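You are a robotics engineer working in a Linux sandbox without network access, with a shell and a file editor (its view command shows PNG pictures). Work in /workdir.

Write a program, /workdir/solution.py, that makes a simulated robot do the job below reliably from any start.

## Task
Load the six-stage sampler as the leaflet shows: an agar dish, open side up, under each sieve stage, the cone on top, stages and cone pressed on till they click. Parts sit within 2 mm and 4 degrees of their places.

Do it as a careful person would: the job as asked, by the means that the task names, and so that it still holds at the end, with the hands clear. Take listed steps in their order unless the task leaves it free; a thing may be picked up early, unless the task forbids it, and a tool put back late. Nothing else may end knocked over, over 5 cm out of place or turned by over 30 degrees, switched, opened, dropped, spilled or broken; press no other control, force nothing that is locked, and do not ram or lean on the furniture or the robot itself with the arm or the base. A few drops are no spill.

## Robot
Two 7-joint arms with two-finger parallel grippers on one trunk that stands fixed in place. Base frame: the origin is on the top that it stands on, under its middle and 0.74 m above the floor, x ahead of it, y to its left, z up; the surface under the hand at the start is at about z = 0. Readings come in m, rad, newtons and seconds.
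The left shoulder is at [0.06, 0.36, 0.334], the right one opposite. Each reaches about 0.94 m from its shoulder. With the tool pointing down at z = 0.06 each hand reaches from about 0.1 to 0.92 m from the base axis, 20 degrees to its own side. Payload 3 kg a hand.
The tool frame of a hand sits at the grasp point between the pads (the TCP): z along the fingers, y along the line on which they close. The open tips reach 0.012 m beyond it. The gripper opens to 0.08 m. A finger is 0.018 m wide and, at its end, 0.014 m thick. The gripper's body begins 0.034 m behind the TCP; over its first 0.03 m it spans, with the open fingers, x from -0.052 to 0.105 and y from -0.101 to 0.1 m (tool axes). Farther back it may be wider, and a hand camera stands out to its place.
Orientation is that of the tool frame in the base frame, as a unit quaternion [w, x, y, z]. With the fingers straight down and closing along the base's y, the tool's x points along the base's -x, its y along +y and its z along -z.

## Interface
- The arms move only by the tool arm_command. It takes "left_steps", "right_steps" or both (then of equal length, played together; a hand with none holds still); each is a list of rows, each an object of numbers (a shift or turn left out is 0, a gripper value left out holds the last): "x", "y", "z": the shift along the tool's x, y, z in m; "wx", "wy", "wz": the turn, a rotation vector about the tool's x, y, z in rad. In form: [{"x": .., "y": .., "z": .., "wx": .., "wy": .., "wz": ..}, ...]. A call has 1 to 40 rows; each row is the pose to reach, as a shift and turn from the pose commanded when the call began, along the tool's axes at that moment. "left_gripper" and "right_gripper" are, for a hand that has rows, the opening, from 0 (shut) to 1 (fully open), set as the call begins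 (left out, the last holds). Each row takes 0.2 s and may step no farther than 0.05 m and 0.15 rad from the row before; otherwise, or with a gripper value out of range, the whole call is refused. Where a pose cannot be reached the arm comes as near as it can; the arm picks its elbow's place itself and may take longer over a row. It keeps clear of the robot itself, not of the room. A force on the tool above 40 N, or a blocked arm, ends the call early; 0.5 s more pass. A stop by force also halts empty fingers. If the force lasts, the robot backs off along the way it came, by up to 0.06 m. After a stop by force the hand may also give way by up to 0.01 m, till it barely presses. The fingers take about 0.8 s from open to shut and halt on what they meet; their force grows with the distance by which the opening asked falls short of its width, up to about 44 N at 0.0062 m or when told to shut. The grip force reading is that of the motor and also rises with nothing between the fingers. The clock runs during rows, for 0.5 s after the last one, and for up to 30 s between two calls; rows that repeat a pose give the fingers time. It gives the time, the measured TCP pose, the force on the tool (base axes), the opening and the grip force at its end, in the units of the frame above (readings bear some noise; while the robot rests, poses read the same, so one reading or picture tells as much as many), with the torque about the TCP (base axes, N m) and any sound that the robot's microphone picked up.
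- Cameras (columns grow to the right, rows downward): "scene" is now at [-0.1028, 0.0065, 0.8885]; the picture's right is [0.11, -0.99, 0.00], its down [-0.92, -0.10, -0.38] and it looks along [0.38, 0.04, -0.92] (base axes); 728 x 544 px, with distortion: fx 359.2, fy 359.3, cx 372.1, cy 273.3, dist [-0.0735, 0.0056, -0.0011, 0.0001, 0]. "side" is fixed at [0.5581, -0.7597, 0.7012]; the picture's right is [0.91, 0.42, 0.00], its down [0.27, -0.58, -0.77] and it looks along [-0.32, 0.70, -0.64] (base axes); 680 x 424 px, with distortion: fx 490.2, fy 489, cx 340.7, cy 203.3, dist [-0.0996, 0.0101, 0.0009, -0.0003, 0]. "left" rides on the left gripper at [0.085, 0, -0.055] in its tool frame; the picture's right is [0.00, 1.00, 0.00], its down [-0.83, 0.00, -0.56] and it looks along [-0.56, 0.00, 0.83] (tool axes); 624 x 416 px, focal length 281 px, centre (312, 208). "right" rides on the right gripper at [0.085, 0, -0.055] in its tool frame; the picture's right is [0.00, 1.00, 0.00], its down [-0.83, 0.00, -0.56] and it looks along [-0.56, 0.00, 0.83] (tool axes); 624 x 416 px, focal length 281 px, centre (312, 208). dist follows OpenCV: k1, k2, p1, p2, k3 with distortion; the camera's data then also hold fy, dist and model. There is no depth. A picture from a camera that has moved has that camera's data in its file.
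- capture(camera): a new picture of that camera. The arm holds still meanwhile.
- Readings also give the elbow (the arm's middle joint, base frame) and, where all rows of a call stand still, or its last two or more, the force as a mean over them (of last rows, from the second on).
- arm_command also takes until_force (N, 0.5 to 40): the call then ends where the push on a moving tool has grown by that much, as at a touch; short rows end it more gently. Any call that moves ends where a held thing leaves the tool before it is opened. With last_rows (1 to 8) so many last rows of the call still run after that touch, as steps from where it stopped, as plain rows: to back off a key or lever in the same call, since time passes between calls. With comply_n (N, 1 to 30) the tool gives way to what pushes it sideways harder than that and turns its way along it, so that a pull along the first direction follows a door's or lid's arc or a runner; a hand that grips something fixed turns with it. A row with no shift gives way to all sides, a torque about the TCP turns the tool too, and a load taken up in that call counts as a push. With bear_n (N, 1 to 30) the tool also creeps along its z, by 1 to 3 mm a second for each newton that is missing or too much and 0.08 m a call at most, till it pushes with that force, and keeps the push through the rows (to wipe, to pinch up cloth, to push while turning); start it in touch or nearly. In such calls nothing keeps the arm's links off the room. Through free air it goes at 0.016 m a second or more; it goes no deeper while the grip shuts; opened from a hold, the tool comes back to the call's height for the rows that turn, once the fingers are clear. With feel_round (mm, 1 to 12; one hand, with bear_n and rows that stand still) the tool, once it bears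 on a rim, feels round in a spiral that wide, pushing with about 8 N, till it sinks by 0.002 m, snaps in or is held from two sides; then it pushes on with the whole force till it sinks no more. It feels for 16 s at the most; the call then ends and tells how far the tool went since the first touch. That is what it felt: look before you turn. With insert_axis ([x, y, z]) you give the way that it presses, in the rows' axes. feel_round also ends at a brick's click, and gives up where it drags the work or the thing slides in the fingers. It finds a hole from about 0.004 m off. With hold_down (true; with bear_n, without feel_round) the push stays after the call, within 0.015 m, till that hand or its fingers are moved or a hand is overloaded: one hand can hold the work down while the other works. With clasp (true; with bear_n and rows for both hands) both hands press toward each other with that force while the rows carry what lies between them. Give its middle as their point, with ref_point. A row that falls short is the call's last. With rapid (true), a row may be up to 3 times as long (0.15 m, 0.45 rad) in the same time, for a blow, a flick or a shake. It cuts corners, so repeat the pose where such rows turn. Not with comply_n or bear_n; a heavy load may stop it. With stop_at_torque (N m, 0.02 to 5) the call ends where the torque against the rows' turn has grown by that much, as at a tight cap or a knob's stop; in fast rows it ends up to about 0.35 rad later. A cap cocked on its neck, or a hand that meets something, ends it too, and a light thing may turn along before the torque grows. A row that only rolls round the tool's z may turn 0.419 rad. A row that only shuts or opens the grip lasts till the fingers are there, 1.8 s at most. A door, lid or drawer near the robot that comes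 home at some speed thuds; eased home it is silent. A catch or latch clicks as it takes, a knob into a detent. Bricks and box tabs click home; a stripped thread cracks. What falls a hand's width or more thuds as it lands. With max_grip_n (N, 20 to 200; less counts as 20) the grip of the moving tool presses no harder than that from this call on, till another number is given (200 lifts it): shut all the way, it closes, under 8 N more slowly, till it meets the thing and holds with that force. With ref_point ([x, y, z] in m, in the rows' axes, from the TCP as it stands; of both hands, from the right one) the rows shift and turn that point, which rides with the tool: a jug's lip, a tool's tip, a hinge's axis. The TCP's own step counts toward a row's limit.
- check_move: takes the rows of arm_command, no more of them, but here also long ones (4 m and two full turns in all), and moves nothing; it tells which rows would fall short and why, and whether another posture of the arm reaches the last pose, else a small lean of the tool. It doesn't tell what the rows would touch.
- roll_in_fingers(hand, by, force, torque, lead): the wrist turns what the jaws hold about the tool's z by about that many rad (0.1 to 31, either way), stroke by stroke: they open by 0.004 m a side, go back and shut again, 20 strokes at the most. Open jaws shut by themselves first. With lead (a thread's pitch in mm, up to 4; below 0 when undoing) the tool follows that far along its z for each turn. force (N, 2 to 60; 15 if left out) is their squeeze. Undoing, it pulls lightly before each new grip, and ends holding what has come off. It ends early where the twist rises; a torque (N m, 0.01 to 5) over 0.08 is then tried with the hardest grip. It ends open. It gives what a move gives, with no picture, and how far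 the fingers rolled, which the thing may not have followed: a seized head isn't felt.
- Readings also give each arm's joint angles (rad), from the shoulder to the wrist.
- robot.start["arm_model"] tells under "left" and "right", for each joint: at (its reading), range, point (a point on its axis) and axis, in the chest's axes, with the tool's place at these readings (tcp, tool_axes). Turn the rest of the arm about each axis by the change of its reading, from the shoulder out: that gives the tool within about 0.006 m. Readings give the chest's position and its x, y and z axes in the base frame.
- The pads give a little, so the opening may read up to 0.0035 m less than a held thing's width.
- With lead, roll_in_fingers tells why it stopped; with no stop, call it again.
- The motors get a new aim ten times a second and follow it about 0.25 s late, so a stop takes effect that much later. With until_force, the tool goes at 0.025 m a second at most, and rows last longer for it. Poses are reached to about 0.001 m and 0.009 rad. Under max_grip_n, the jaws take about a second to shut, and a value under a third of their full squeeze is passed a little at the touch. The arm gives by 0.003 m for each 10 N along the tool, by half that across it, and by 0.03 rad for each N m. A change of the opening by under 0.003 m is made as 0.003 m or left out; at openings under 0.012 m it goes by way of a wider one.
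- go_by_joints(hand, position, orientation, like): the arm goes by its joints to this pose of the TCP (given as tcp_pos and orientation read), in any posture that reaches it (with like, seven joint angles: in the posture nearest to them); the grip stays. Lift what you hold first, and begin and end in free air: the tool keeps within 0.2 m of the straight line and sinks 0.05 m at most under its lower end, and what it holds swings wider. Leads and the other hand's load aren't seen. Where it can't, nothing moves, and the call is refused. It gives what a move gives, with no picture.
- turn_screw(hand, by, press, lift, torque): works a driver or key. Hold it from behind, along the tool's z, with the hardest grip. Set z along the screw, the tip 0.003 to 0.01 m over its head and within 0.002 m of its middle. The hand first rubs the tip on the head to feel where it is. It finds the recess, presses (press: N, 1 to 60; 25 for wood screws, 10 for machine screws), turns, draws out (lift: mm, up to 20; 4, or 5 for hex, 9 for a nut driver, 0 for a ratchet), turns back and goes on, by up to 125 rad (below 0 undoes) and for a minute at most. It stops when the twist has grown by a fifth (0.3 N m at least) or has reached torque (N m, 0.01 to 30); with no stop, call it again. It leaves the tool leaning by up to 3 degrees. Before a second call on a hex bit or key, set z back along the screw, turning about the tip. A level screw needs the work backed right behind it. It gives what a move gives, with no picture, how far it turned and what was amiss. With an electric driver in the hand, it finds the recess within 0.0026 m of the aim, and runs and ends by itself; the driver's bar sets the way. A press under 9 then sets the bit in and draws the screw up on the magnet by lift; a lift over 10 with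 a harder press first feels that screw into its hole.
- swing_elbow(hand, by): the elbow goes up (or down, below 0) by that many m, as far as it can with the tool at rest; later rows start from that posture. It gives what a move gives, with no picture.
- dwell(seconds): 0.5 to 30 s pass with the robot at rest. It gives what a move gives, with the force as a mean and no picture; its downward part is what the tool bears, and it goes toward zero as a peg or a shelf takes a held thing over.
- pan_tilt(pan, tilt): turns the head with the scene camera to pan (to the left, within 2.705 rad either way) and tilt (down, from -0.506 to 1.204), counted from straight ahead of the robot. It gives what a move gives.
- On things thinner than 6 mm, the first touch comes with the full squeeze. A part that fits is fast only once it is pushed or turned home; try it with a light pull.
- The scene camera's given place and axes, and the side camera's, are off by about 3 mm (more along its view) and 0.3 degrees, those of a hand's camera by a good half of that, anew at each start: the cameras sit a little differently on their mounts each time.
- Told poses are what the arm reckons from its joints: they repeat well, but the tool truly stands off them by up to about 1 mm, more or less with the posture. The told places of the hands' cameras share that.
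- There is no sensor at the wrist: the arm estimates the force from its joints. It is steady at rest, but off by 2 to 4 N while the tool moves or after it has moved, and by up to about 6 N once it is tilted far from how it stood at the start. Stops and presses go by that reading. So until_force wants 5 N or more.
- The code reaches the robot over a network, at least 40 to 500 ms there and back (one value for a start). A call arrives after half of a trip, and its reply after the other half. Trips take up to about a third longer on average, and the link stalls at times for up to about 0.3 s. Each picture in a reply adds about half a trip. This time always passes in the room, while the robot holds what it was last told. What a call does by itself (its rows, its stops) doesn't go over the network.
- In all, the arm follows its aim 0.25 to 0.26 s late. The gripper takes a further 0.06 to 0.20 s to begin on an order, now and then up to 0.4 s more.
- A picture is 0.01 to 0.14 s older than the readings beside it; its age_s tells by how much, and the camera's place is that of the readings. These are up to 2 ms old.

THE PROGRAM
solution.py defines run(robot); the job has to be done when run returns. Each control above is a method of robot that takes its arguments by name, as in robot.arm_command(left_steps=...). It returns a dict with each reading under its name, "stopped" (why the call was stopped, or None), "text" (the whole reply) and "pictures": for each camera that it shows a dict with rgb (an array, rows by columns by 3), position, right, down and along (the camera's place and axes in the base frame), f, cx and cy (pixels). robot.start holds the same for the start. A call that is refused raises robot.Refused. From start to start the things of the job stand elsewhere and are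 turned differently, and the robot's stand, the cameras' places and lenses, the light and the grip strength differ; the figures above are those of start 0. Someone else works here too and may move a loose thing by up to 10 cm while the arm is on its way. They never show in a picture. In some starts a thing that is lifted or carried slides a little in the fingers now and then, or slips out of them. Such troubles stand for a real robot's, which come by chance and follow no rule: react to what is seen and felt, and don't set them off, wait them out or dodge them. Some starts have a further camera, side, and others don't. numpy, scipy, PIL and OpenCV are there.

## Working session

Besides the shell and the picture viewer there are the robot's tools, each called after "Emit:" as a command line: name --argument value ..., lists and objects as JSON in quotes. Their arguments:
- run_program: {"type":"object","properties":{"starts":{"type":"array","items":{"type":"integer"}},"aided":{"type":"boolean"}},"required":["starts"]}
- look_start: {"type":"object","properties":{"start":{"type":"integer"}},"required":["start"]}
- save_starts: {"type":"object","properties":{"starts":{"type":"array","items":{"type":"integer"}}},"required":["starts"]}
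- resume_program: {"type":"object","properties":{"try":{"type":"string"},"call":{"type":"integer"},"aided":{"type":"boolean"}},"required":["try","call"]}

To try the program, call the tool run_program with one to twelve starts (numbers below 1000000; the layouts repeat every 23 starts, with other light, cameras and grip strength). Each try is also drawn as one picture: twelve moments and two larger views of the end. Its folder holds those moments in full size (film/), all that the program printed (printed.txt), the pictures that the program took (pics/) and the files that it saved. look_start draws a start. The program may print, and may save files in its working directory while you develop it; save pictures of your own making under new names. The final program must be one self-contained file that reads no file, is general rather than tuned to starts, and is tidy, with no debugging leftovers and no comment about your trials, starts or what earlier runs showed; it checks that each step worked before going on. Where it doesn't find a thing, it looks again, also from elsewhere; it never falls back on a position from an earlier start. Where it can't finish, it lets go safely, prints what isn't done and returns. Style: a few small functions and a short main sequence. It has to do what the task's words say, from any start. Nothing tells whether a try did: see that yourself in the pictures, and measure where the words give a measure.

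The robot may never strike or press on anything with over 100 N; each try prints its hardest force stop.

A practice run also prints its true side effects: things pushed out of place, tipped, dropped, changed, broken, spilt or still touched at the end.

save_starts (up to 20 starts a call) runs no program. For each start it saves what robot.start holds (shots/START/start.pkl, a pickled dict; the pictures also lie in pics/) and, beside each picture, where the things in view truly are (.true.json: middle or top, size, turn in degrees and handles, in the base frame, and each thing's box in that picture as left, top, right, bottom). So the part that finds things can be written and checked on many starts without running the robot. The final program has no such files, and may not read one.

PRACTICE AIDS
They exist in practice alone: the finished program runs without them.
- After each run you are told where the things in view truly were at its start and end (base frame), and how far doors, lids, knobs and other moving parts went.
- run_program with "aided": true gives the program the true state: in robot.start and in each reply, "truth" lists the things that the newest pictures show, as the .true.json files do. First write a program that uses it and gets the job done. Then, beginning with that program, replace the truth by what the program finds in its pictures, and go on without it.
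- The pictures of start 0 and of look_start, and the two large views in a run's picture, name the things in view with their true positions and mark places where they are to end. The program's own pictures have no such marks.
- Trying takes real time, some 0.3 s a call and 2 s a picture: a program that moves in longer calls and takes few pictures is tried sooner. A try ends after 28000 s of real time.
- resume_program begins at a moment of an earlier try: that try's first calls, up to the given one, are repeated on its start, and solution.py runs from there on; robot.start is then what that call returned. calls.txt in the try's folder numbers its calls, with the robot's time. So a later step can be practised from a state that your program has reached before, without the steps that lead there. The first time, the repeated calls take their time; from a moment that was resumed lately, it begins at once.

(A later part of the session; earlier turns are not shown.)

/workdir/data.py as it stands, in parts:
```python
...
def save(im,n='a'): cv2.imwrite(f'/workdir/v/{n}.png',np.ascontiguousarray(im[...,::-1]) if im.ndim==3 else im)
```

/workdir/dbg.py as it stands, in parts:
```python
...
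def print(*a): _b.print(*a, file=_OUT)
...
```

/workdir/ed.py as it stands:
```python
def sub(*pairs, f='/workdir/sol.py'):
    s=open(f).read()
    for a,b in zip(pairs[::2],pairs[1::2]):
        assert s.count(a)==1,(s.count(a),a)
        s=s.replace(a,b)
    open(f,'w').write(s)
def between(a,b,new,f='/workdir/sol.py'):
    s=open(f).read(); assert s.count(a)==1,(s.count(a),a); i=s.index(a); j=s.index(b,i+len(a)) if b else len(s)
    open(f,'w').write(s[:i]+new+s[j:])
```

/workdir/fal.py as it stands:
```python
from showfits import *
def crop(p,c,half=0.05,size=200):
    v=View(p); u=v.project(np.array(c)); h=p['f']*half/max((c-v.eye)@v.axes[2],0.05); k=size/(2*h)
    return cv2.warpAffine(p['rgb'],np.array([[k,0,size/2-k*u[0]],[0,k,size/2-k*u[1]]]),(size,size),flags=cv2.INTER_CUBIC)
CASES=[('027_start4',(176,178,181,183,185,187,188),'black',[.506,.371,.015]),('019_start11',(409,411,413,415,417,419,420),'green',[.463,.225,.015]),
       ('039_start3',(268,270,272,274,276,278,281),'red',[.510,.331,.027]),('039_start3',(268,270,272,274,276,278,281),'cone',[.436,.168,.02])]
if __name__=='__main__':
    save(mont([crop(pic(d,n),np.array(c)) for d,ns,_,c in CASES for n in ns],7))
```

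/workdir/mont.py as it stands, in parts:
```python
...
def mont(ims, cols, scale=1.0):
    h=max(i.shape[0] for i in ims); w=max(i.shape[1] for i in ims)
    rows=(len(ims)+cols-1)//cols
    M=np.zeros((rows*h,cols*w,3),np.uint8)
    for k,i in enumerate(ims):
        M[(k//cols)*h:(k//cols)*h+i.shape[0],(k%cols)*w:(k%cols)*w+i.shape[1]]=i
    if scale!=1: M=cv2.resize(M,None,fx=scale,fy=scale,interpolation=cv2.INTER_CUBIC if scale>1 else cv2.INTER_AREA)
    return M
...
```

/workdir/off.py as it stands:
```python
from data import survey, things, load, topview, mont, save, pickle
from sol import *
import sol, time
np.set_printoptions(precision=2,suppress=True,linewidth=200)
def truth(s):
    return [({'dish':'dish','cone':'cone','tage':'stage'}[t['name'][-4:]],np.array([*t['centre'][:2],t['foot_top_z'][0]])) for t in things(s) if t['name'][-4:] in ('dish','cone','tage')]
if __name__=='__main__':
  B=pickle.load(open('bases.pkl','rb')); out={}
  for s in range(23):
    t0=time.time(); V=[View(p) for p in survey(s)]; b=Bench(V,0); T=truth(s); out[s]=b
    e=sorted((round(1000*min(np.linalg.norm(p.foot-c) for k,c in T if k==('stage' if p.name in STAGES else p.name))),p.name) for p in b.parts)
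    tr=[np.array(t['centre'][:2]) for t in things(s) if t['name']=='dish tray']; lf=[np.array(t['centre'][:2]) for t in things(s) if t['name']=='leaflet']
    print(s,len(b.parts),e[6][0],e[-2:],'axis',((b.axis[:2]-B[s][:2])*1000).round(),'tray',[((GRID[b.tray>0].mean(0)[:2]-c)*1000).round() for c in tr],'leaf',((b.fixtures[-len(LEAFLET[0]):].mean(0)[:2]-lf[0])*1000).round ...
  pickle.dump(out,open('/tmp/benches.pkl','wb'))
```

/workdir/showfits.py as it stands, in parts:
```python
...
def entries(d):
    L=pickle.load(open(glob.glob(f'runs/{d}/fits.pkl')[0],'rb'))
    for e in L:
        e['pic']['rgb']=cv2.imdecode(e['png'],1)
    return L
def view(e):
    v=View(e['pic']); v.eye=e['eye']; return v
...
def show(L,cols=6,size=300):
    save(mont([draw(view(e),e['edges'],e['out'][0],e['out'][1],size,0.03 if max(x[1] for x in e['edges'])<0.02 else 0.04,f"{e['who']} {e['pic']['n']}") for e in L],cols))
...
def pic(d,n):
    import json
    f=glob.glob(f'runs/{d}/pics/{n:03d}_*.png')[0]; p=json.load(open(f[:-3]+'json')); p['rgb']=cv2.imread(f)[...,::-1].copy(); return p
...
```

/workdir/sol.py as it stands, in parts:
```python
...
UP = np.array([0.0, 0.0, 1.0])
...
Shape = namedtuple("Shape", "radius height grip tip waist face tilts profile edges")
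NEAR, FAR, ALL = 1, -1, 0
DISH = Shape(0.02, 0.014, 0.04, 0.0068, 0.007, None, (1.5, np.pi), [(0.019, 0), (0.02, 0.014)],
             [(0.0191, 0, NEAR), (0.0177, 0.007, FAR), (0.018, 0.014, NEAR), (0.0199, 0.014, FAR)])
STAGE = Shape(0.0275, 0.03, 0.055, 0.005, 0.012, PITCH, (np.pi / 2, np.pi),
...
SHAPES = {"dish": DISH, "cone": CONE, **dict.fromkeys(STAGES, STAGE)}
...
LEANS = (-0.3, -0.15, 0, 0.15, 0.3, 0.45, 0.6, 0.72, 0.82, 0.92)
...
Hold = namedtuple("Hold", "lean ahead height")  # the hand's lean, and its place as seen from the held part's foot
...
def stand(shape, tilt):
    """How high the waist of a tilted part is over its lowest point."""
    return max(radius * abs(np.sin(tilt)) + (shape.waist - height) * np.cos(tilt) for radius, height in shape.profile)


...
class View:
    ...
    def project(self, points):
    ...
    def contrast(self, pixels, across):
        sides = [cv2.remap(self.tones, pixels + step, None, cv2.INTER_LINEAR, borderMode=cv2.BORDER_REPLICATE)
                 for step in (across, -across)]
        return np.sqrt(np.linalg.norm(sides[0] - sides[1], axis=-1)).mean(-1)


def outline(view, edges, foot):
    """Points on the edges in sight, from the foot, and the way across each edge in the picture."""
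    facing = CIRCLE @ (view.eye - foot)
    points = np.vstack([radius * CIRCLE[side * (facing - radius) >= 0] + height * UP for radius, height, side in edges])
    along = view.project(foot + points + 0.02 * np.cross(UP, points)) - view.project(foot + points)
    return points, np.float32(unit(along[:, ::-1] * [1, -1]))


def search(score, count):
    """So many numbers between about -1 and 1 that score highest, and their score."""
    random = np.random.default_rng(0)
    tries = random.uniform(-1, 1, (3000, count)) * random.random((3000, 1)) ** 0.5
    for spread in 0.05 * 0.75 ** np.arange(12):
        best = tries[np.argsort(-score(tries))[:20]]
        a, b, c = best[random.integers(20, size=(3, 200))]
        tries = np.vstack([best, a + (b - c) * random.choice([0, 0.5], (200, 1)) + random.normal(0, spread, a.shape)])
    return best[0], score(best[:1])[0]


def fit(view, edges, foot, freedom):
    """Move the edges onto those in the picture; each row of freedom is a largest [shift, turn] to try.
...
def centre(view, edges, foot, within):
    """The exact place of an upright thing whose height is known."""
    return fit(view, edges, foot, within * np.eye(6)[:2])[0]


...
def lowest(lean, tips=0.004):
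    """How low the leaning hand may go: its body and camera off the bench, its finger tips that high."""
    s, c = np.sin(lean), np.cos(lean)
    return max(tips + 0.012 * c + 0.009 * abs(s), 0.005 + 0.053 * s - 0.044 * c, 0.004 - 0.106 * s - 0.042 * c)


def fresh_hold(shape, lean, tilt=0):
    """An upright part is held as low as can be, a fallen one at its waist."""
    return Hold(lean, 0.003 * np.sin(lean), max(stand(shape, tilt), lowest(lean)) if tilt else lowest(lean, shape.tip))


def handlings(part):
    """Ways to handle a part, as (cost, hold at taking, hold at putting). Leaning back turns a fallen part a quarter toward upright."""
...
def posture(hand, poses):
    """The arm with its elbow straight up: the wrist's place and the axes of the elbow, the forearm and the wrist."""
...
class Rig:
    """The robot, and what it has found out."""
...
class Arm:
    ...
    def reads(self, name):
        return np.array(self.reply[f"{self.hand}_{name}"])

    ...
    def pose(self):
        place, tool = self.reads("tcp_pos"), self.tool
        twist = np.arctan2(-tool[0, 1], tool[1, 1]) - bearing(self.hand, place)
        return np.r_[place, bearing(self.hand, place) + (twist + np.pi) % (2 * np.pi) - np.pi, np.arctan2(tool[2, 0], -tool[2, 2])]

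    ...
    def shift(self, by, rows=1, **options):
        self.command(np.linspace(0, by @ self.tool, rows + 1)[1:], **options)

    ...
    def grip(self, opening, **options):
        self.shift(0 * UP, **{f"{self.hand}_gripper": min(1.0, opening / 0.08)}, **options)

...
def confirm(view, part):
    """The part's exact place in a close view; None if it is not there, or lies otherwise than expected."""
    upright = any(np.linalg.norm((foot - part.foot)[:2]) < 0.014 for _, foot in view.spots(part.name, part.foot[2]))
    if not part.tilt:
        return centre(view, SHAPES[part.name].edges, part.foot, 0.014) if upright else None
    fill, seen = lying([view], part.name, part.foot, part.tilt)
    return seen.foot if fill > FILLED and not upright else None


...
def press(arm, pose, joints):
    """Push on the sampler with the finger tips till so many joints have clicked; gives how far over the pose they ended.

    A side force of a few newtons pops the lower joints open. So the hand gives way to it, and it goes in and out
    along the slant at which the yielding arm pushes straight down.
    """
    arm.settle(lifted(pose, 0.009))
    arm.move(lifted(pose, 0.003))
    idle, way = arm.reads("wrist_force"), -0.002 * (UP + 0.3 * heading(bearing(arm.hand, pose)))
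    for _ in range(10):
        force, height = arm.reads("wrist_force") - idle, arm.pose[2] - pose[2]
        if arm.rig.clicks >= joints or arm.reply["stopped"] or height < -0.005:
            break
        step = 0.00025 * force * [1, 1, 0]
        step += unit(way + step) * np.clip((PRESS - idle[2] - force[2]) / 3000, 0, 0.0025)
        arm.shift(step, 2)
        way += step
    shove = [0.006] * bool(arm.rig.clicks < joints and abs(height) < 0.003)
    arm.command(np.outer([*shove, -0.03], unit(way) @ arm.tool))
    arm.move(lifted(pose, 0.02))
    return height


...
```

```bash
cd /workdir && cut -c1-190 runs/041_start0/log.txt | uniq | grep -v '  j[0-9]' | grep -v 'calibrate' | sed 's/  */ /g; s/the force on the tool changed by as much as was asked/touch/' | head -70
```

```text
plan_move dish [ 304.33 -222.95 4. ] right twist -0.45 lean 0.92 to [ 340. -500. 0.]
 fit confirm pic59 d[0.01 0.78 0. ] turn 0.0 sc 2.07 true-fit [-0.35 0.17 -0. ] tilt 0
 c68 t111.5 right [ 306.7 -222.2 25. ] F[ 0.1 -1.2 -1. ] o0.0387 q3 0.108 | 
 c73 t124.6 right [ 335.6 -512.7 24. ] F[ 1. 1.1 -0.3] o0.0387 q3 -2.21 row 9 (right hand): touch; | 
plan_move dish [ 340. -500. 0.] TILT -1.57 1.19 right twist 1.64 lean 0.92 to [ 420. -580. 0.]
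 c89 t147.1 right [ 340.5 -497.6 20.1] F[-0.9 -1.3 0. ] o0.0387 q3 0.068 | 
none purple
plan_move dish [ 163.79 -450.86 0. ] right twist -0.15 lean 0.92 to [ 340. -500. 0.]
 fit confirm pic112 d[2.3 0.58 0. ] turn 0.0 sc 1.93 
 c119 t193.6 right [ 168. -452.1 21.9] F[-0.7 -0.1 -0.7] o0.0386 q3 -0.353 | 
plan_move dish [ 340. -500. 0.] TILT -1.57 1.19 right twist 1.64 lean 0.92 to [ 300. -580. 0.]
 c144 t232.2 right [ 340.6 -497. 20.5] F[-1.9 -1.2 0.8] o0.0386 q3 0.19 | 
 check right hand would fall short: row 25, 26, 27, 28, 29, 30, 31, 32, 33, 34, 35, 36, 37, 38 (row 25: joint 3, 5, 6 at its end (1 is at
 check right hand would fall short: row 27, 28, 29, 30, 31, 32, 33, 34, 35, 36, 37, 38 (row 27: joint 5, 6 at its end (1 is at the should
 check right hand would fall short: row 22, 23, 24, 25, 26, 27, 28, 29, 30, 31, 32, 33, 34, 35, 36, 37, 38, 39 (row 22: joint 3, 5, 6 at 
 check right hand would fall short: row 31, 32 (row 31: joint 2, 7 at its end (1 is at the shoulder); short by 0.001 m and 0.227 rad; ano
 check right hand would fall short: row 30, 31 (row 30: joint 2, 7 at its end (1 is at the shoulder); short by 0.002 m and 0.192 rad; ano
none dish
plan_move blue [291.11 393.8 0. ] left twist 0.74 lean 0.92 to [340. 500. 0.]
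 fit confirm pic173 d[ 0.5 -0.8 0. ] turn 0.0 sc 1.48 
 c178 t286.2 left [293. 395. 21.1] F[-2.3 -1.5 -1.5] o0.0542 q3 -0.091 | 
plan_move blue [340. 500. 0.] TILT -1.57 2.11 left twist 1.64 lean 0.92 to [420. 420. 0.]
 c196 t322.1 left [339. 502.3 27.2] F[ 0.2 -3.2 1. ] o0.0 q3 0.209 | 
('blue', 2) the fingers did not close on it
lying 3 views 0.40 blue [431.32 512.62 0. ] 1.57 0.73
lying 3 views 0.38 blue [433.2 516.91 0. ] 3.14 -2.15
plan_move yellow [ 12.54 214.03 0. ] left twist 1.04 lean 0.92 to [380. 420. 0.]
 fit confirm pic210 d[-5.32 -6.9 0. ] turn 0.0 sc 1.58 
 c215 t353.7 left [ 8.8 205. 20.7] F[0.3 0.8 0.1] o0.0545 q3 0.627 | 
 c221 t368.6 left [378.8 427.7 31.8] F[ 0. -1.4 0.9] o0.0664 q3 -2.159 row 1 (left hand): the force on the tool passed its limit at 56 N (the rea | 
lying 3 views 0.41 blue [430.65 512.67 0. ] 1.57 0.72
lying 3 views 0.38 blue [435.43 516.8 0. ] 3.14 0.99
lying 3 views 0.39 yellow [355.88 472.55 0. ] 1.57 -2.29
lying 3 views 0.39 yellow [357.22 473.94 0. ] 3.14 0.97
plan_move cone [349.25 64.67 0. ] right twist -0.15 lean 0.92 to [420. 100. 0.]
 fit confirm pic233 d[2.28 0.39 0. ] turn 0.0 sc 1.93 
 c238 t395.7 right [353.2 66. 48.4] F[-1.5 -1.4 0. ] o0.024 q3 0.314 | 
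 c239 t397.0 right [352.7 66.2 109.1] F[-1.2 -0.7 -0.2] o0.0125 q3 0.332 row 2 (right hand): the held thing left the tool; the commanded pose is no | 
TOPPLED at call 247
lying 7 views 0.55 blue [431.19 511.96 0. ] 1.57 0.76
lying 7 views 0.60 blue [430.88 510.86 0. ] 3.14 -1.43
lying 7 views 0.55 yellow [355.65 470.15 0. ] 1.57 -1.22
lying 7 views 0.61 yellow [354.13 470.89 0. ] 3.14 -2.97
[('blue', array([0.43, 0.51]), 3.14), ('yellow', array([0.35, 0.47]), 3.14)]
 fit _run pic266 d[-0.37 -0.43 0. ] turn 0.0 sc 1.25 
 fit _run pic270 d[-0.31 -0.94 0. ] turn 0.0 sc 1.31 
 fit _run pic274 d[-0.06 -0.69 0. ] turn 0.0 sc 1.26 
 fit _run pic278 d[-0.32 -1.06 0. ] turn 0.0 sc 1.29 
 fit _run pic282 d[ 0.32 -1.16 0. ] turn 0.0 sc 1.17 
 fit _run pic286 d[ 0.27 -1.3 0. ] turn 0.0 sc 1.20 
 fit _run pic292 d[-0.46 -0.24 0. ] turn 0.0 sc 1.20 
 fit _run pic296 d[-0.5 -0.84 0. ] turn 0.0 sc 1.28 
 fit _run pic300 d[-0.2 -0.24 0. ] turn 0.0 sc 1.26 
 fit _run pic304 d[-0.44 -0.71 0. ] turn 0.0 sc 1.22 
 fit _run pic308 d[ 0.25 -0.75 0. ] turn 0.0 sc 1.15 
 fit _run pic312 d[ 0.53 -0.58 0. ] turn 0.0 sc 1.18 
END [] 0 []
```

```bash
cd /workdir && python -c "
from showfits import *
L=[e for e in entries('041_start0') if e['who']=='_run']; show(L,8,230)"
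```

```text
(no output)
```

View /workdir/v/a.png

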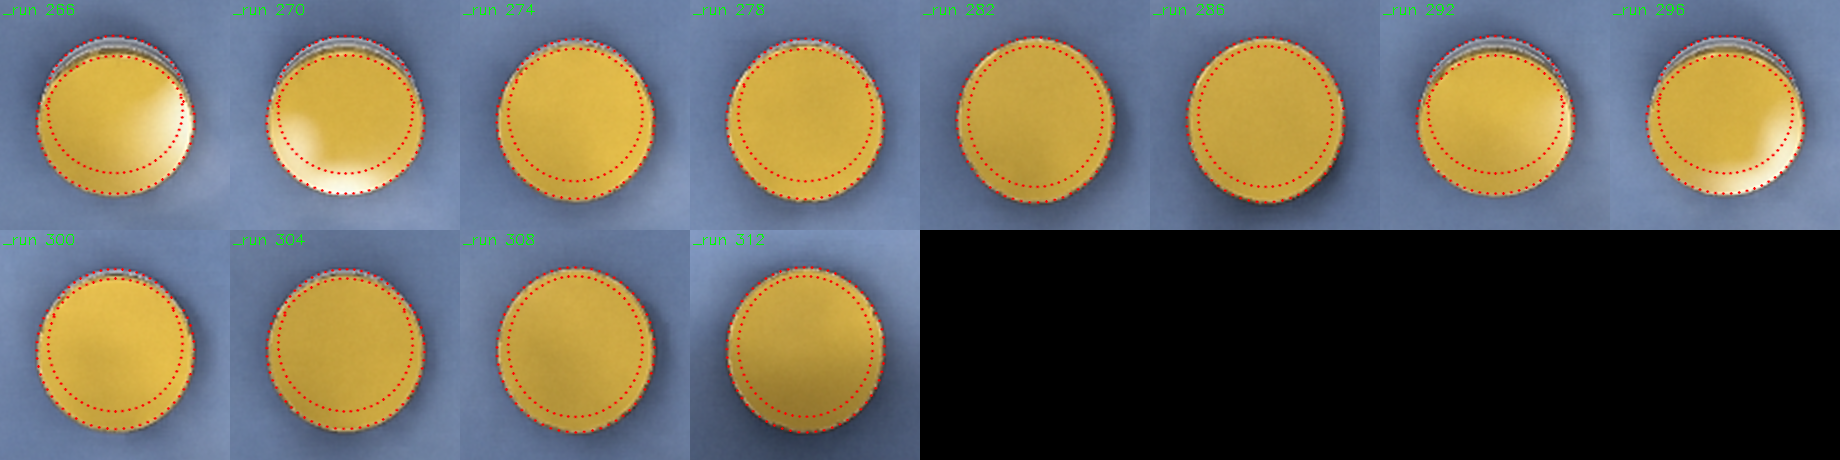

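```bash
cd /workdir && grep -nE '^ *(18[0-7]|21[7-9]|22[0-3])\b' runs/041_start0/calls.txt | cut -c1-420; head -3 runs/041_start0/calls.txt | cut -c1-300; ls runs/041_start0/film | tr '\n' ' '; grep -nE 'thud|passed' runs/039_start3/log.txt | cut -c1-200
```

```text
180:180 287.8 s check_move
181:181 293.4 s arm_command
182:182 294.6 s arm_command
183:183 297.1 s arm_command
184:184 298.4 s arm_command
185:185 299.5 s arm_command
186:186 299.8 s check_move
187:187 305.6 s arm_command
217:217 355.4 s check_move
218:218 363.4 s arm_command
219:219 364.5 s arm_command
220:220 367.2 s arm_command
221:221 368.6 s arm_command
222:222 369.7 s arm_command
223:223 370.0 s check_move
1 1.2 s pan_tilt
2 2.7 s arm_command
3 5.1 s arm_command
00_0s.png 01_20s.png 02_61s.png 03_88s.png 04_113s.png 05_163s.png 06_192s.png 07_263s.png 08_314s.png 09_374s.png 10_482s.png 11_496s.png 19:  c69 t104.9 left [390.7 678.8  31.6] F[-1.5 -1.   1. ] o0.0656 q3 -0.103  | thud
20:  c70 t106.0 left [389.5 678.5  91.8] F[-3.  -1.5 -0.5] o0.0656 q3 -0.141  | thud
30:  c131 t198.9 left [175.2 673.9  31. ] F[-2.1 -2.  -0.4] o0.0656 q3 -0.649  | thud
31:  c132 t199.9 left [175.4 674.2  90.6] F[-1.6 -1.  -1.1] o0.0656 q3 -0.766  | thud
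```

```bash
cd /workdir && python -c "
from fal import *
ns=sorted(int(f.split('/')[-1][:3]) for f in glob.glob('runs/041_start0/pics/*.png')); print(ns[-32:])
F=[cv2.imread(f'runs/041_start0/film/{n}.png')[...,::-1] for n in ('08_314s','09_374s')]; print(F[0].shape)
save(mont(F,2))"
```

```text
[202, 224, 233, 236, 237, 243, 260, 261, 262, 268, 285, 288, 290, 292, 294, 296, 299, 303, 307, 311, 316, 320, 324, 330, 334, 338, 343, 347, 351, 354, 355, 356]
(400, 640, 3)
```

View /workdir/v/a.png

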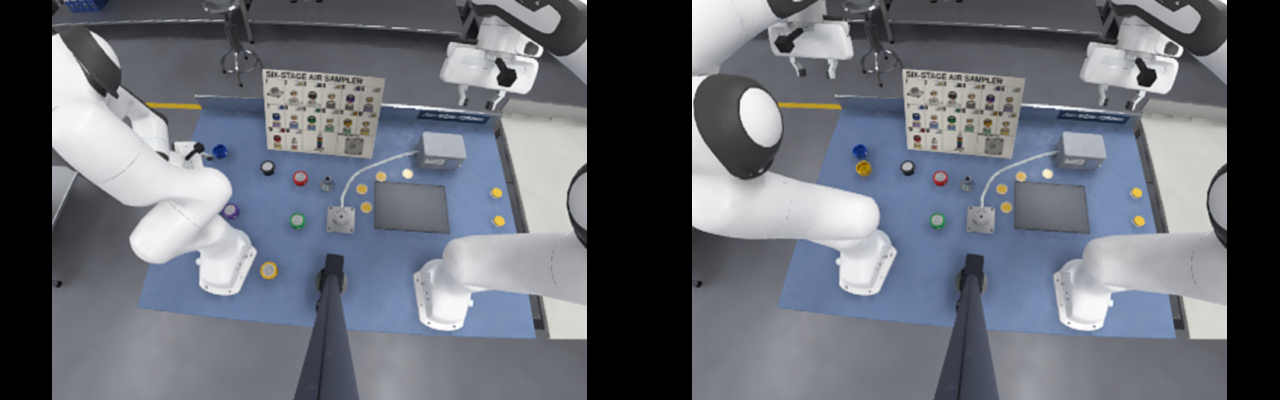

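```bash
cd /workdir && cat > exp9.py <<'E'
def _run(robot):
    rig = Rig(robot); L, R = rig.arms
    def rep(t): print(t, L.pose[:3] * 1000, L.reads('wrist_force'), L.reads('opening'), L.reply['stopped'], L.reply.get('heard')); robot.capture(camera='left')
    rep('start')
    for o in (0.055, 0.058, 0.062, 0.066):
        L.grip(o); rep(o)
    L.shift(0.01 * UP, 3); rep('up')
E
cat sol.py dbg.py exp9.py > solution.py
```

```text
(no output)
```

Emit:
resume_program --try "041_start0" --call 220

```text
start 0: the program ran to its end; ended at 377 s after 14 calls; force stops 0; side effects: none; picture: runs/042_start0/film.png
truly, at the start (base frame, m): small agar dish middle [0.448, -0.236, 0.007], turned 49.0 degrees; small agar dish middle [0.304, -0.222, 0.011], turned 42.0 degrees; small agar dish middle [0.353, -0.066, 0.007], turned 83.0 degrees; small agar dish middle [0.282, -0.089, 0.007], turned 124.0 degrees; small agar dish middle [0.419, -0.134, 0.007], turned 15.0 degrees; small agar dish middle [0.166, -0.45, 0.007], turned -10.0 degrees; sieve stage middle [0.387, 0.303, 0.015], turned -7.0 degrees; sieve stage middle [0.191, 0.393, 0.015], turned -44.0 degrees; sieve stage middle [0.291, 0.393, 0.015], turned -162.0 degrees; sieve stage middle [0.192, 0.147, 0.015], turned -74.0 degrees; sieve stage middle [0.007, 0.207, 0.015], turned 27.0 degrees; sieve stage middle [0.361, 0.169, 0.015], turned -158.0 degrees; inlet cone middle [0.351, 0.065, 0.026], turned -91.0 degrees; leaflet middle [0.584, 0.122, 0.133], turned -88.0 degrees; dish tray middle [0.312, -0.252, 0.005], turned -86.0 degrees
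truly, at the end (base frame, m): 
start [378.9 427.8  32.1] [ 0.  -1.9 -0.2] 0.0545 None None
0.055 [379.7 428.5  32.8] [-0.5 -1.4  3.1] 0.0565 None None
0.058 [379.7 428.5  32.8] [-0.4 -1.5  3. ] 0.0565 None None
0.062 [379.7 428.9  32.9] [-0.5 -1.7  4. ] 0.0625 None None
0.066 [379.7 429.1  33.3] [-0.8 -2.9 -0.4] 0.0665 None None
up [378.7 428.   41.7] [-2.  -2.7  0. ] 0.0665 None None
END [] 0 []
```

```bash
cd /workdir && python -c "
from fal import *
fs=sorted(glob.glob('runs/042_start0/pics/*left.png')); print([f[-12:] for f in fs])
save(mont([cv2.imread(f)[130:,162:462,::-1] for f in fs[-7:-1]],6))"
```

```text
['258_left.png', '260_left.png', '262_left.png', '264_left.png', '266_left.png', '268_left.png', '270_left.png']
```

View /workdir/v/a.png

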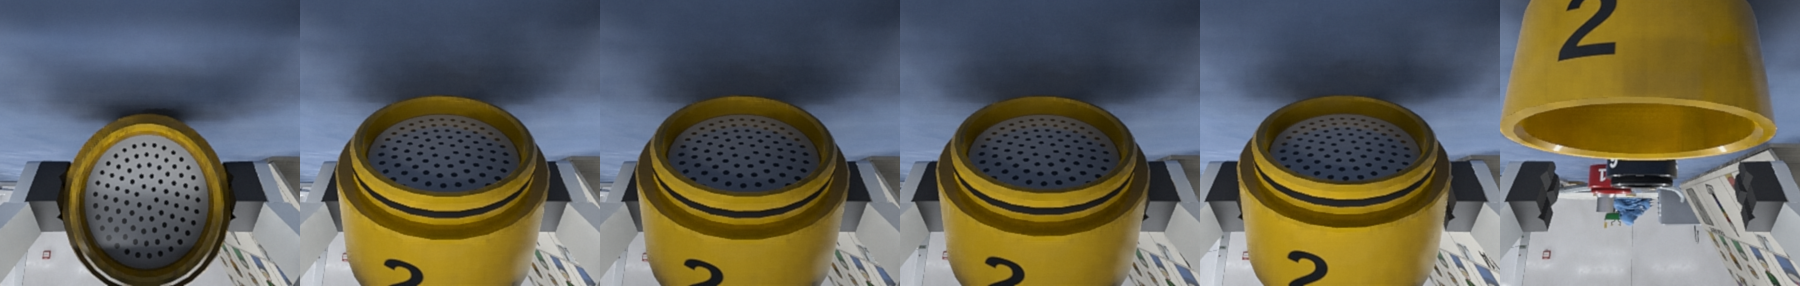

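```bash
cd /workdir && python - <<'E'
from ed import *
between('def handlings(','def posture(','''def handlings(part):
    """Ways to handle a part, as (cost, hold at taking, hold at putting).

    By leaning back, the hand turns a fallen part from upside down onto its side, or from its side upright.
    """
    shape = SHAPES[part.name]
    for hold in (fresh_hold(shape, lean, part.tilt) for lean in LEANS):
        yield max(hold.lean, -6 * hold.lean), hold, hold
    if part.tilt:
        for lean, back in [(0.95, -0.57)] if part.tilt == np.pi else [(0.92, -0.35), (0.72, -0.4), (0.45, -0.45)]:
            hold, turn = fresh_hold(shape, lean, part.tilt), lean - back
            ahead, _, up = Rotation.from_euler("Y", -turn).apply([hold.ahead, 0, hold.height - stand(shape, part.tilt)])
            yield -8 * turn, hold, Hold(back, ahead, max(up + stand(shape, part.tilt - turn), lowest(back)))


''')
E
python - <<'E'
from showfits import *
U=[(0.019,0.014,ALL),(0.0199,0,NEAR)]
for d in ['041_start0','027_start1','027_start2','027_start22','027_start3','027_start5','019_start11','019_start6']:
    r=[]
    for e in entries(d):
        if e['who'] in ('pick','confirm','_run') and max(x[1] for x in e['edges'])<0.02:
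            v=view(e); f=e['out'][0]; r.append((round(float(fit(v,U,f,0.004*np.eye(6)[:2])[2]/fit(v,DISH.edges,f,0.004*np.eye(6)[:2])[2]),2)))
    print(d,r)
E
```

```text
041_start0 [0.99, 0.99, 1.33, 1.24, 1.34, 1.33, 1.41, 1.42, 1.31, 1.27, 1.31, 1.32, 1.43, 1.33]
027_start1 [0.98, 0.98, 0.98, 1.04, 0.99, 1.01, 0.92]
027_start2 [0.99, 0.96, 0.93, 0.91, 0.99, 0.98]
027_start22 [0.99, 0.97, 0.91, 0.96, 0.96, 0.93, 1.0]
027_start3 [0.98, 0.92, 0.98, 0.96, 1.0, 0.94]
027_start5 [0.96, 0.94, 0.94, 0.94, 0.98, 0.92]
019_start11 [0.92, 1.0, 0.98, 1.01, 0.95]
019_start6 [1.12, 0.99, 0.99, 0.99, 0.97, 0.99]
```

```bash
cd /workdir && python - <<'E'
from showfits import *
for d in ['041_start0','027_start1','027_start2','027_start22','027_start3','027_start5','019_start11','019_start6']:
    r=[]
    for e in entries(d):
        if e['who'] in ('pick','confirm','_run') and max(x[1] for x in e['edges'])<0.02:
            v=view(e); f=e['out'][0]
            def c(E):
                p,a=outline(v,E,f); return v.contrast(v.project(f+p)[None],a)[0]
            r.append(f"{c(DISH.edges[1:2])/c(DISH.edges[3:]):.2f}")
    print(d,*r)
E
```

```text
041_start0 0.56 0.66 0.18 0.29 0.17 0.17 0.19 0.18 0.20 0.28 0.19 0.18 0.20 0.19
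027_start1 0.90 0.56 0.77 0.68 0.76 0.77 0.88
027_start2 0.90 0.87 0.86 0.92 0.75 0.72
027_start22 0.88 0.69 0.91 0.77 0.83 0.86 0.67
027_start3 0.87 0.92 0.96 0.76 0.79 0.89
027_start5 0.83 0.88 0.63 0.82 0.85 0.85
019_start11 0.91 0.85 0.71 0.80 0.84
019_start6 0.61 0.80 0.80 0.93 0.62 0.63
```

```bash
cd /workdir && python - <<'E'
from ed import *
sub('''DISH = Shape(''','''AGAR_EDGE, DISH_RIM = (0.0177, 0.007, FAR), (0.0199, 0.014, FAR)
DISH = Shape(''','(0.0177, 0.007, FAR), (0.018, 0.014, NEAR), (0.0199, 0.014, FAR)]','AGAR_EDGE, (0.018, 0.014, NEAR), DISH_RIM]',
'''def search(score''','''def sharpness(view, edge, foot):
    points, across = outline(view, [edge], foot)
    return view.contrast(view.project(foot + points[None]), across)[0]


def search(score''',
'''    if not part.tilt:
        return centre(view, SHAPES[part.name].edges, part.foot, 0.014) if upright else None
''','''    foot = centre(view, SHAPES[part.name].edges, part.foot, 0.014)
    if part.name == "dish":  # upside down, it shows no edge of the agar inside its rim
        upright &= sharpness(view, AGAR_EDGE, foot) > 0.38 * sharpness(view, DISH_RIM, foot)
    if not part.tilt:
        return foot if upright else None
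''','np.linalg.norm((foot - part.foot)[:2]) < 0.014 for _, foot in view.spots','np.linalg.norm((spot - part.foot)[:2]) < 0.014 for _, spot in view.spots')
E
cat sol.py dbg.py > solution.py; python -c "import solution"
```

```text
(no output)
```

Emit:
resume_program --try "041_start0" --call 247 --aided true

```text
start 0: the program ran to its end; ended at 2681 s after 1361 calls; force stops 1, the hardest at 56 N; side effects: none; picture: runs/043_start0/film.png
truly, at the start (base frame, m): small agar dish middle [0.448, -0.236, 0.007], turned 49.0 degrees; small agar dish middle [0.304, -0.222, 0.011], turned 42.0 degrees; small agar dish middle [0.353, -0.066, 0.007], turned 83.0 degrees; small agar dish middle [0.282, -0.089, 0.007], turned 124.0 degrees; small agar dish middle [0.419, -0.134, 0.007], turned 15.0 degrees; small agar dish middle [0.166, -0.45, 0.007], turned -10.0 degrees; sieve stage middle [0.387, 0.303, 0.015], turned -7.0 degrees; sieve stage middle [0.191, 0.393, 0.015], turned -44.0 degrees; sieve stage middle [0.291, 0.393, 0.015], turned -162.0 degrees; sieve stage middle [0.192, 0.147, 0.015], turned -74.0 degrees; sieve stage middle [0.007, 0.207, 0.015], turned 27.0 degrees; sieve stage middle [0.361, 0.169, 0.015], turned -158.0 degrees; inlet cone middle [0.351, 0.065, 0.026], turned -91.0 degrees; leaflet middle [0.584, 0.122, 0.133], turned -88.0 degrees; dish tray middle [0.312, -0.252, 0.005], turned -86.0 degrees
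truly, at the end (base frame, m): 
he cone part: the hand met something on its way down.
plan_room for cone: None
plan_room for cone: None
plan_room for cone: cone
Another try with the cone part: the hand met something on its way down.
plan_room for cone: None
plan_room for cone: cone
Another try with the cone part: the hand met something on its way down.
plan_room for cone: None
plan_room for cone: cone
Another try with the cone part: the fingers did not close on it.
plan_room for cone: cone
Another try with the cone part: the fingers did not close on it.
plan_room for cone: None
plan_room for cone: cone
Another try with the cone part: the hand met something on its way down.
Not loaded: cone; it failed too often.
END [] 0 []
```

```bash
cd /workdir && cat > sm.sh <<'E'
# summary of a log: plans, setbacks, sounds
grep -v -E '^  (j[0-9]|fit|check)|^calibrate|NONE|None$|^lying [37]|^plan_room' runs/$1/log.txt | grep -v -E '^  c.*\| *$' | sed -E 's/  */ /g; s/^ (c[0-9]+) t[0-9.]+ (l|r)[a-z]+ .*\| (.*)/\1<\3>/; s/Another try with the//; s/^plan_move //; s/([0-9]{2,3})\.[0-9]*/\1/g' | tr '\n' ';' | sed -E 's/;([a-z]{3,6} \[)/\n\1/g'; echo
E
sh sm.sh 043_start0 | cut -c1-260; grep -c . runs/043_start0/log.txt; grep -E 'passed|left the tool' runs/043_start0/log.txt | cut -c1-150
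```

```text
!! calibrate the views of the sampler's base disagree;c56<thud>;lying 5 views 0.42 blue [431 512 0. ] 1.57 0.80;lying 5 views 0.44 blue [430 512 0. ] 3.14 2.06;lying 5 views 0.41 yellow [355 471 0. ] 1.57 1.49;lying 5 views 0.45 yellow [354 471 0. ] 3.14 -1.45
dish [ 472 -220 0. ] left twist 0.75 lean -0.3 to [224 -2.57 178 ]
dish [280 -88 0. ] left twist -0.45 lean 0.6 to [224 -2.57 178 ]
dish [351 -64 0. ] left twist -0.60 lean 0.45 to [224 -2.57 178 ]
dish [ 416 -133 0. ] left twist 1.05 lean 0.0 to [224 -2.57 178 ]
dish [ 300 -577 0. ] right twist 0.00 lean 0.3 to [223 -2.51 178 ]
dish [ 416 -581 0. ] right twist 0.00 lean 0.15 to [223 -2.51 178 ]
purple [192 394 0. ] left twist -0.00 lean 0.92 to [224 -2.57 82 ]
cone [ 428 -277 0. ] right twist 1.64 lean 0.82 to [223 -2.51 202 ]
green [190 146 0. ] right twist 0.00 lean 0.0 to [223 -2.51 130 ]
red [359 169 0. ] left twist -0.00 lean 0.3 to [224 -2.57 178 ]
black [386 302 0. ] left twist -0.00 lean 0.3 to [224 -2.57 58 ]
dish [280 -88 0. ] left twist -0.60 lean 0.15 to [224 -2.57 34 ]
black [387 302 0. ] left twist -0.00 lean 0.3 to [224 -2.57 34 ];c171<snap>
dish [352 -64 0. ] left twist -0.60 lean 0.15 to [224 -2.57 58 ]
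purple [192 393 0. ] left twist -0.00 lean 0.92 to [224 -2.57 58 ];c240<snap>
dish [ 417 -133 0.] left twist -2.10 lean 0.15 to [224 -2.57 82 ]
blue [431 511 0. ] TILT 3.14 -0.75 left twist -0.00 lean 0.95 to [380 340 0.];lying 1 views 0.60 blue [432 511 0. ] 3.14 -0.15; blue part: the left arm did not arrive (stopped in row 14 (left hand): the held thing left the tool; the commanded pose is now the m
blue [532 397 0. ] left twist 0.90 lean 0.3 to [224 -2.57 82 ];!! seen_hold it left the fingers; blue part: it left the fingers.
blue [223 -2.54 84 ] left twist -0.00 lean 0.0 to [224 -2.57 82 ]; blue part: it is not where it was looked for.
blue [567 383 0. ] left twist 0.75 lean 0.92 to [224 -2.57 82 ]; blue part: the left arm did not arrive (stopped in row 1 (left hand): the force on the tool changed by as much as was asked; the commanded pose now lies on the row's line, as far along as the too
blue [567 383 0. ] left twist 1.65 lean 0.92 to [224 -2.57 82 ];c393<snap>
dish [ 300 -577 0. ] right twist 0.00 lean 0.3 to [223 -2.51 106 ]; dish part: it is not where it was looked for.
dish [ 300 -577 0. ] right twist -1.50 lean 0.3 to [223 -2.51 106 ]; dish part: it is not where it was looked for.
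dish [ 416 -581 0. ] right twist 0.90 lean 0.15 to [223 -2.51 106 ]; dish part: it is not where it was looked for.
dish [ 416 -581 0. ] right twist -0.90 lean 0.15 to [223 -2.51 106 ]; dish part: it is not where it was looked for.
dish [ 474 -220 0. ] left twist 0.75 lean -0.3 to [224 -2.57 106 ]
cone [ 428 -277 0. ] right twist 1.64 lean 0.82 to [ 420 -500 0.]; cone part: the hand met something on its way down.
dish [ 473 -220 0. ] left twist 0.75 lean -0.3 to [224 -2.57 106 ]
cone [ 428 -278 0. ] right twist -1.20 lean -0.3 to [ 420 -500 0.]; cone part: it is not where it was looked for.
dish [ 473 -220 0. ] left twist 0.75 lean -0.3 to [224 -2.57 106 ]
cone [ 429 -277 0. ] right twist 1.95 lean 0.3 to [ 420 -500 0.]; cone part: it is not where it was looked for.
dish [ 473 -220 0. ] left twist 0.75 lean -0.3 to [224 -2.57 106 ]
green [189 147 0. ] right twist 0.00 lean 0.0 to [223 -2.51 106 ];c625<snap, pop, pop>;c626<snap, snap>
dish [359 464 0. ] left twist 1.50 lean 0.3 to [224 -2.57 130 ]
yellow [354 470 0. ] TILT 3.14 1.51 left twist 1.49 lean 0.95 to [500 580 0.];lying 1 views 0.60 yellow [356 470 0. ] 3.14 -0.59
dish [495 576 0. ] left twist 0.15 lean 0.0 to [224 -2.57 130 ]
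yellow [494 576 0. ] TILT 1.57 1.78 left twist 1.35 lean 0.92 to [380 420 0.];lying 1 views 0.69 yellow [494 576 0. ] 1.57 1.81
dish [ 301 -573 0. ] TILT 1.50 1.02 right twist 1.64 lean 0.92 to [ 500 -580 0.];lying 1 views 0.68 dish [ 300 -578 0. ] 1.50 -0.34
dish [ 474 -593 0. ] right twist 2.55 lean 0.0 to [223 -2.51 130 ]
yellow [379 423 0. ] left twist -0.00 lean 0.3 to [224 -2.57 130 ];c832<snap>;c833<pop>;c834<snap>
dish [ 417 -577 0. ] TILT 1.50 1.14 right twist 1.65 lean 0.72 to [ 260 -580 0.];lying 1 views 0.68 dish [ 416 -584 0. ] 1.50 1.00
dish [ 280 -553 0. ] right twist 1.35 lean 0.3 to [223 -2.51 154 ]
red [359 169 0. ] left twist -0.00 lean 0.3 to [224 -2.57 154 ];c947<snap>
cone [ 230 -148 4. ] right twist 0.00 lean 0.3 to [223 -2.51 178 ]; cone part: it is not where it was looked for.
cone [ 390 -139 4. ] TILT 1.93 0.09 left twist 1.05 lean 0.82 to [380 100 0.];lying 1 views 0.39 cone [ 383 -144 4. ] 1.93 0.05; cone part: the fingers did not close on it.
cone [ 388 -158 4. ] TILT 1.93 -0.01 right twist -0.45 lean 0.92 to [380 100 0.];lying 1 views 0.40 cone [ 385 -159 4. ] 1.93 0.13; cone part: the fingers did not close on it.
cone [ 388 -147 4. ] TILT 1.93 0.04 left twist 0.90 lean 0.92 to [380 100 0.];lying 1 views 0.42 cone [ 382 -144 4. ] 1.93 1.35; cone part: the fingers did not close on it.
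cone [ 388 -153 4. ] TILT 1.93 0.11 left twist 1.20 lean 0.82 to [380 100 0.];lying 1 views 0.41 cone [ 381 -146 4. ] 1.93 0.45; cone part: the fingers did not close on it.
cone [ 392 -158 4. ] TILT 1.93 -0.07 right twist -0.60 lean 0.72 to [380 100 0.];lying 1 views 0.41 cone [ 385 -158 4. ] 1.93 0.37; cone part: the hand met something on its way down.
cone [ 394 -156 4. ] TILT 1.93 0.11 left twist 1.05 lean 0.45 to [380 100 0.];lying 1 views 0.41 cone [ 383 -157 4. ] 1.93 1.13; cone part: the fingers did not close on it.
cone [ 395 -184 4. ] TILT 1.93 -0.06 right twist -0.60 lean 0.6 to [380 100 0.];lying 1 views 0.40 cone [ 386 -171 4. ] 1.93 0.41; cone part: the hand met something on its way down.
cone [ 395 -169 4. ] TILT 1.93 0.08 right twist -0.45 lean 0.92 to [380 100 0.];lying 1 views 0.42 cone [ 391 -170 4. ] 1.93 1.51; cone part: the hand met something on its way down.
cone [ 395 -184 4. ] TILT 1.93 -0.04 left twist 0.90 lean 0.92 to [380 100 0.];lying 1 views 0.40 cone [ 392 -183 4. ] 1.93 0.08; cone part: the hand met something on its way down.
cone [ 395 -186 4. ] TILT 1.93 -0.12 left twist 0.90 lean 0.6 to [380 100 0.];lying 1 views 0.40 cone [ 385 -171 4. ] 1.93 0.41; cone part: the hand met something on its way down.
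cone [ 397 -168 4. ] TILT 1.93 0.09 left twist 1.05 lean 0.92 to [380 100 0.];lying 1 views 0.42 cone [ 391 -169 4. ] 1.93 1.49; cone part: the fingers did not close on it.
cone [ 395 -168 4. ] TILT 1.93 -0.06 right twist -0.45 lean 0.92 to [380 100 0.];lying 1 views 0.42 cone [ 391 -170 4. ] 1.93 0.33; cone part: the fingers did not close on it.
cone [ 396 -187 4. ] TILT 1.93 -0.17 left twist 0.90 lean 0.72 to [380 100 0.];lying 1 views 0.38 cone [ 389 -186 4. ] 1.93 0.05; cone part: the hand met something on its way down.;Not loaded: cone; it failed too often.;END [] 0 [];
893
  c306 t886.1 left [446.8 456.7  91.2] F[ 1.5  1.4 -1.6] o0.0375 q3 0.047 row 14 (left hand): the held thing left the tool; the commanded pose is no |
Another try with the blue part: the left arm did not arrive (stopped in row 14 (left hand): the held thing left the tool; the commanded pose is now th
  c327 t914.8 left [534.4 397.8  79.9] F[-0.8 -0.5 -1. ] o0.0461 q3 0.086 row 2 (left hand): the held thing left the tool; the commanded pose is now |
```

```bash
cd /workdir && sed -n 1,24p runs/043_start0/log.txt | cut -c1-150; grep -E 'c62[0-9]|c83[0-5]' runs/043_start0/log.txt | cut -c1-140; python -c "
from showfits import *
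L=[e for e in entries('043_start0') if e['who']=='calibrate']
save(mont([pic('041_start0',294)['rgb'],L[0]['pic']['rgb'],L[4]['pic']['rgb']],3))"
```

```text
  j8 t418.5 [ 0.61 -0.28 -0.39  2.04  0.05  1.94  0.27] 
  j9 t420.1 [ 0.2  -0.26 -0.03  2.04  0.1   1.95  0.18] 
lying 3 views 0.39 blue [431.68 511.66   0.  ] 1.57 0.73
lying 3 views 0.39 blue [435.37 515.75   0.  ] 3.14 -0.16
lying 3 views 0.38 yellow [356.44 470.99   0.  ] 1.57 -2.33
lying 3 views 0.38 yellow [358.6 472.9   0. ] 3.14 -1.16
  fit calibrate pic13 d[-0.12 -2.27  0.  ] turn 0.0 sc 2.58 
  fit calibrate pic16 d[ 4.41 -0.85  0.  ] turn 0.0 sc 2.44 
  fit calibrate pic19 d[-0.46 -0.18  0.  ] turn 0.0 sc 2.45 
  fit calibrate pic22 d[-3.67  1.16  0.  ] turn 0.0 sc 2.63 
  fit calibrate pic25 d[0.34 0.16 0.  ] turn 0.0 sc 2.28 
  fit calibrate pic28 d[ 3.19 -1.4   0.  ] turn 0.0 sc 2.26 
calibrate left mount [1.73 1.3  0.04] axis [224.11  -2.57   0.  ]
  fit calibrate pic33 d[0.1  0.23 0.  ] turn 0.0 sc 2.48 
  fit calibrate pic36 d[ 2.92 -5.61  0.  ] turn 0.0 sc 2.66 
  fit calibrate pic39 d[0.15 0.13 0.  ] turn 0.0 sc 2.48 
  fit calibrate pic42 d[-2.69  5.3   0.  ] turn 0.0 sc 3.02 
  c44 t481.5 right [221.2  -0.7  86.7] F[-5.3 -4.4 17.8] o0.024 q3 1.038  | 
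  fit calibrate pic45 d[28.19 -9.33  0.  ] turn 0.0 sc 1.32 
  c47 t488.0 right [225.   -0.8  84.3] F[ 3.7 -6.2 16.8] o0.024 q3 0.953  | 
  fit calibrate pic48 d[10.02  6.87  0.  ] turn 0.0 sc 1.18 
!! calibrate the views of the sampler's base disagree
  j55 t500.6 [-0.21 -0.28 -0.01  2.07 -0.13  1.94 -0.23] 
  c56 t503.0 right [ 580.1 -119.4  418.2] F[-0.1 -1.2 -0.7] o0.08 q3 0.63  | thud
  c623 t1385.4 right [223.8  -2.1 143.7] F[1.3 0.2 7.5] o0.0 q3 0.066  | 
  c624 t1386.6 right [223.8  -2.3 143.5] F[ 0.1  0.7 15. ] o0.0 q3 0.066  | 
  c625 t1387.7 right [223.3  -3.1 142.2] F[ 1.8  1.  16.6] o0.0 q3 0.066  | snap, pop, pop
  c626 t1388.8 right [223.2  -3.1 142.2] F[ 1.8 -0.2 22.2] o0.0 q3 0.066  | snap, snap
  c830 t1715.7 left [222.    2.4 169.9] F[1.3 0.  6.9] o0.0 q3 0.049  | 
  c831 t1716.8 left [221.9   2.8 169.1] F[ 0.9 -1.  11.6] o0.0 q3 0.049  | 
  c832 t1717.9 left [221.8   2.7 168.6] F[ 1.8 -0.7 15.8] o0.0 q3 0.051  | snap
  c833 t1718.9 left [225.5  -3.3 190.1] F[-0.4  0.2 -1.5] o0.0 q3 0.052  | pop
  c834 t1719.8 left [222.    1.7 188.1] F[ 0.1 -0.7 -0.5] o0.0 q3 0.058  | snap
```

View /workdir/v/a.png

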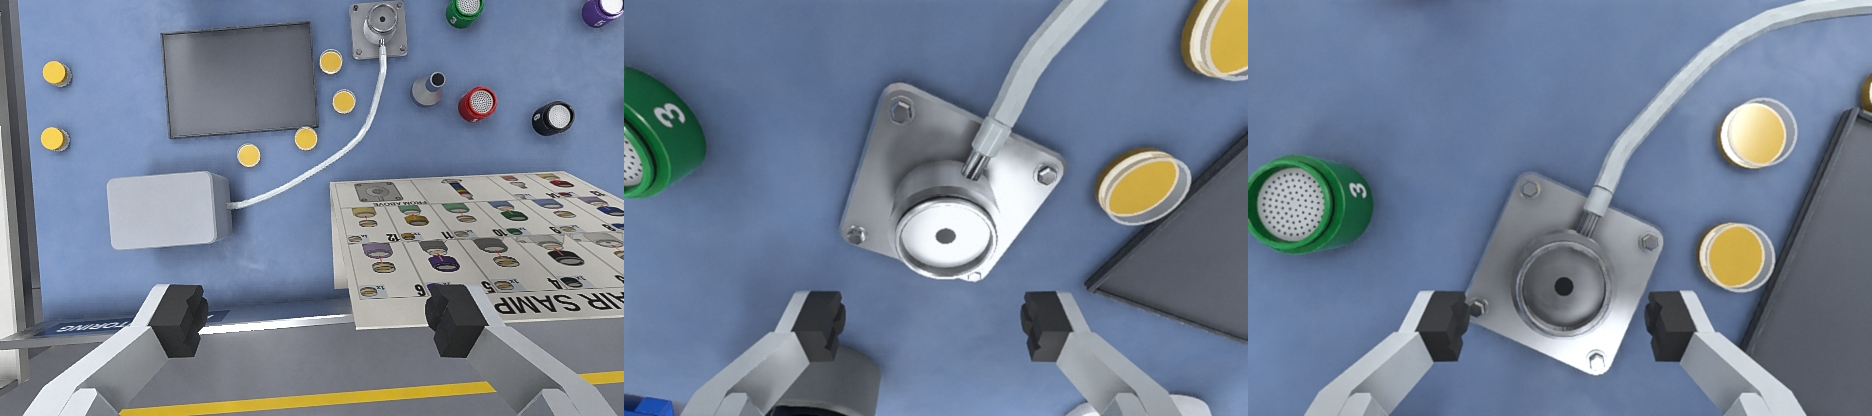

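```bash
cd /workdir && grep 'fit confirm' runs/043_start0/log.txt | sed -E 's/.*pic([0-9]+).* sc ([0-9.]+).*/\1:\2/' | tr '\n' ' '; echo; grep 'lying 7' runs/043_start0/log.txt | awk '{print $4 $5 $(NF-1)}' | sort | uniq -c | awk '{printf "%s*%s ",$1,$2}'; echo; cat runs/0[12]*/log.txt | grep 'fit pick' | sed -E 's/.* sc ([0-9.]+).*/\1/' | sort -n | head -12 | tr '\n' ' '; grep -B2 'not where' runs/043_start0/log.txt | grep -o 'pic[0-9]*' | tr '\n' ' '
```

```text
120:1.83 152:1.88 187:1.74 211:1.33 256:1.81 297:1.13 319:1.60 345:0.91 358:1.47 372:1.49 409:1.22 422:1.24 435:1.20 448:1.22 480:1.09 517:0.97 549:0.90 566:1.42 600:1.78 657:1.33 711:0.95 757:1.10 780:1.84 809:1.73 861:1.26 891:1.90 921:1.70 963:0.55 989:0.76 1022:0.63 1051:0.77 1083:0.65 1113:0.68 1141:0.54 1173:0.62 1202:0.55 1230:0.58 1262:0.59 1294:0.57 1323:0.58 1352:0.67 
2*0.32cone1.93 8*0.33cone1.93 13*0.34cone1.93 10*0.35cone1.93 5*0.36cone1.93 12*0.37cone1.93 2*0.38cone1.93 1*0.38yellow3.14 3*0.41dish3.14 3*0.42dish1.50 7*0.42dish3.14 8*0.43dish1.50 3*0.43dish3.14 2*0.44dish1.50 2*0.45dish1.50 2*0.45dish3.14 3*0.46dish1.50 3*0.46dish3.14 2*0.47dish3.14 2*0.48dish1.50 1*0.53yellow1.57 2*0.54yellow1.57 1*0.55blue1.57 3*0.55yellow1.57 1*0.59blue3.14 4*0.61yellow3.14 1*0.62yellow3.14 
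1.21 1.28 1.29 1.29 1.30 1.30 1.31 1.31 1.31 1.31 1.32 1.33 pic345 pic409 pic422 pic435 pic448 pic517 pic549 pic963 
```

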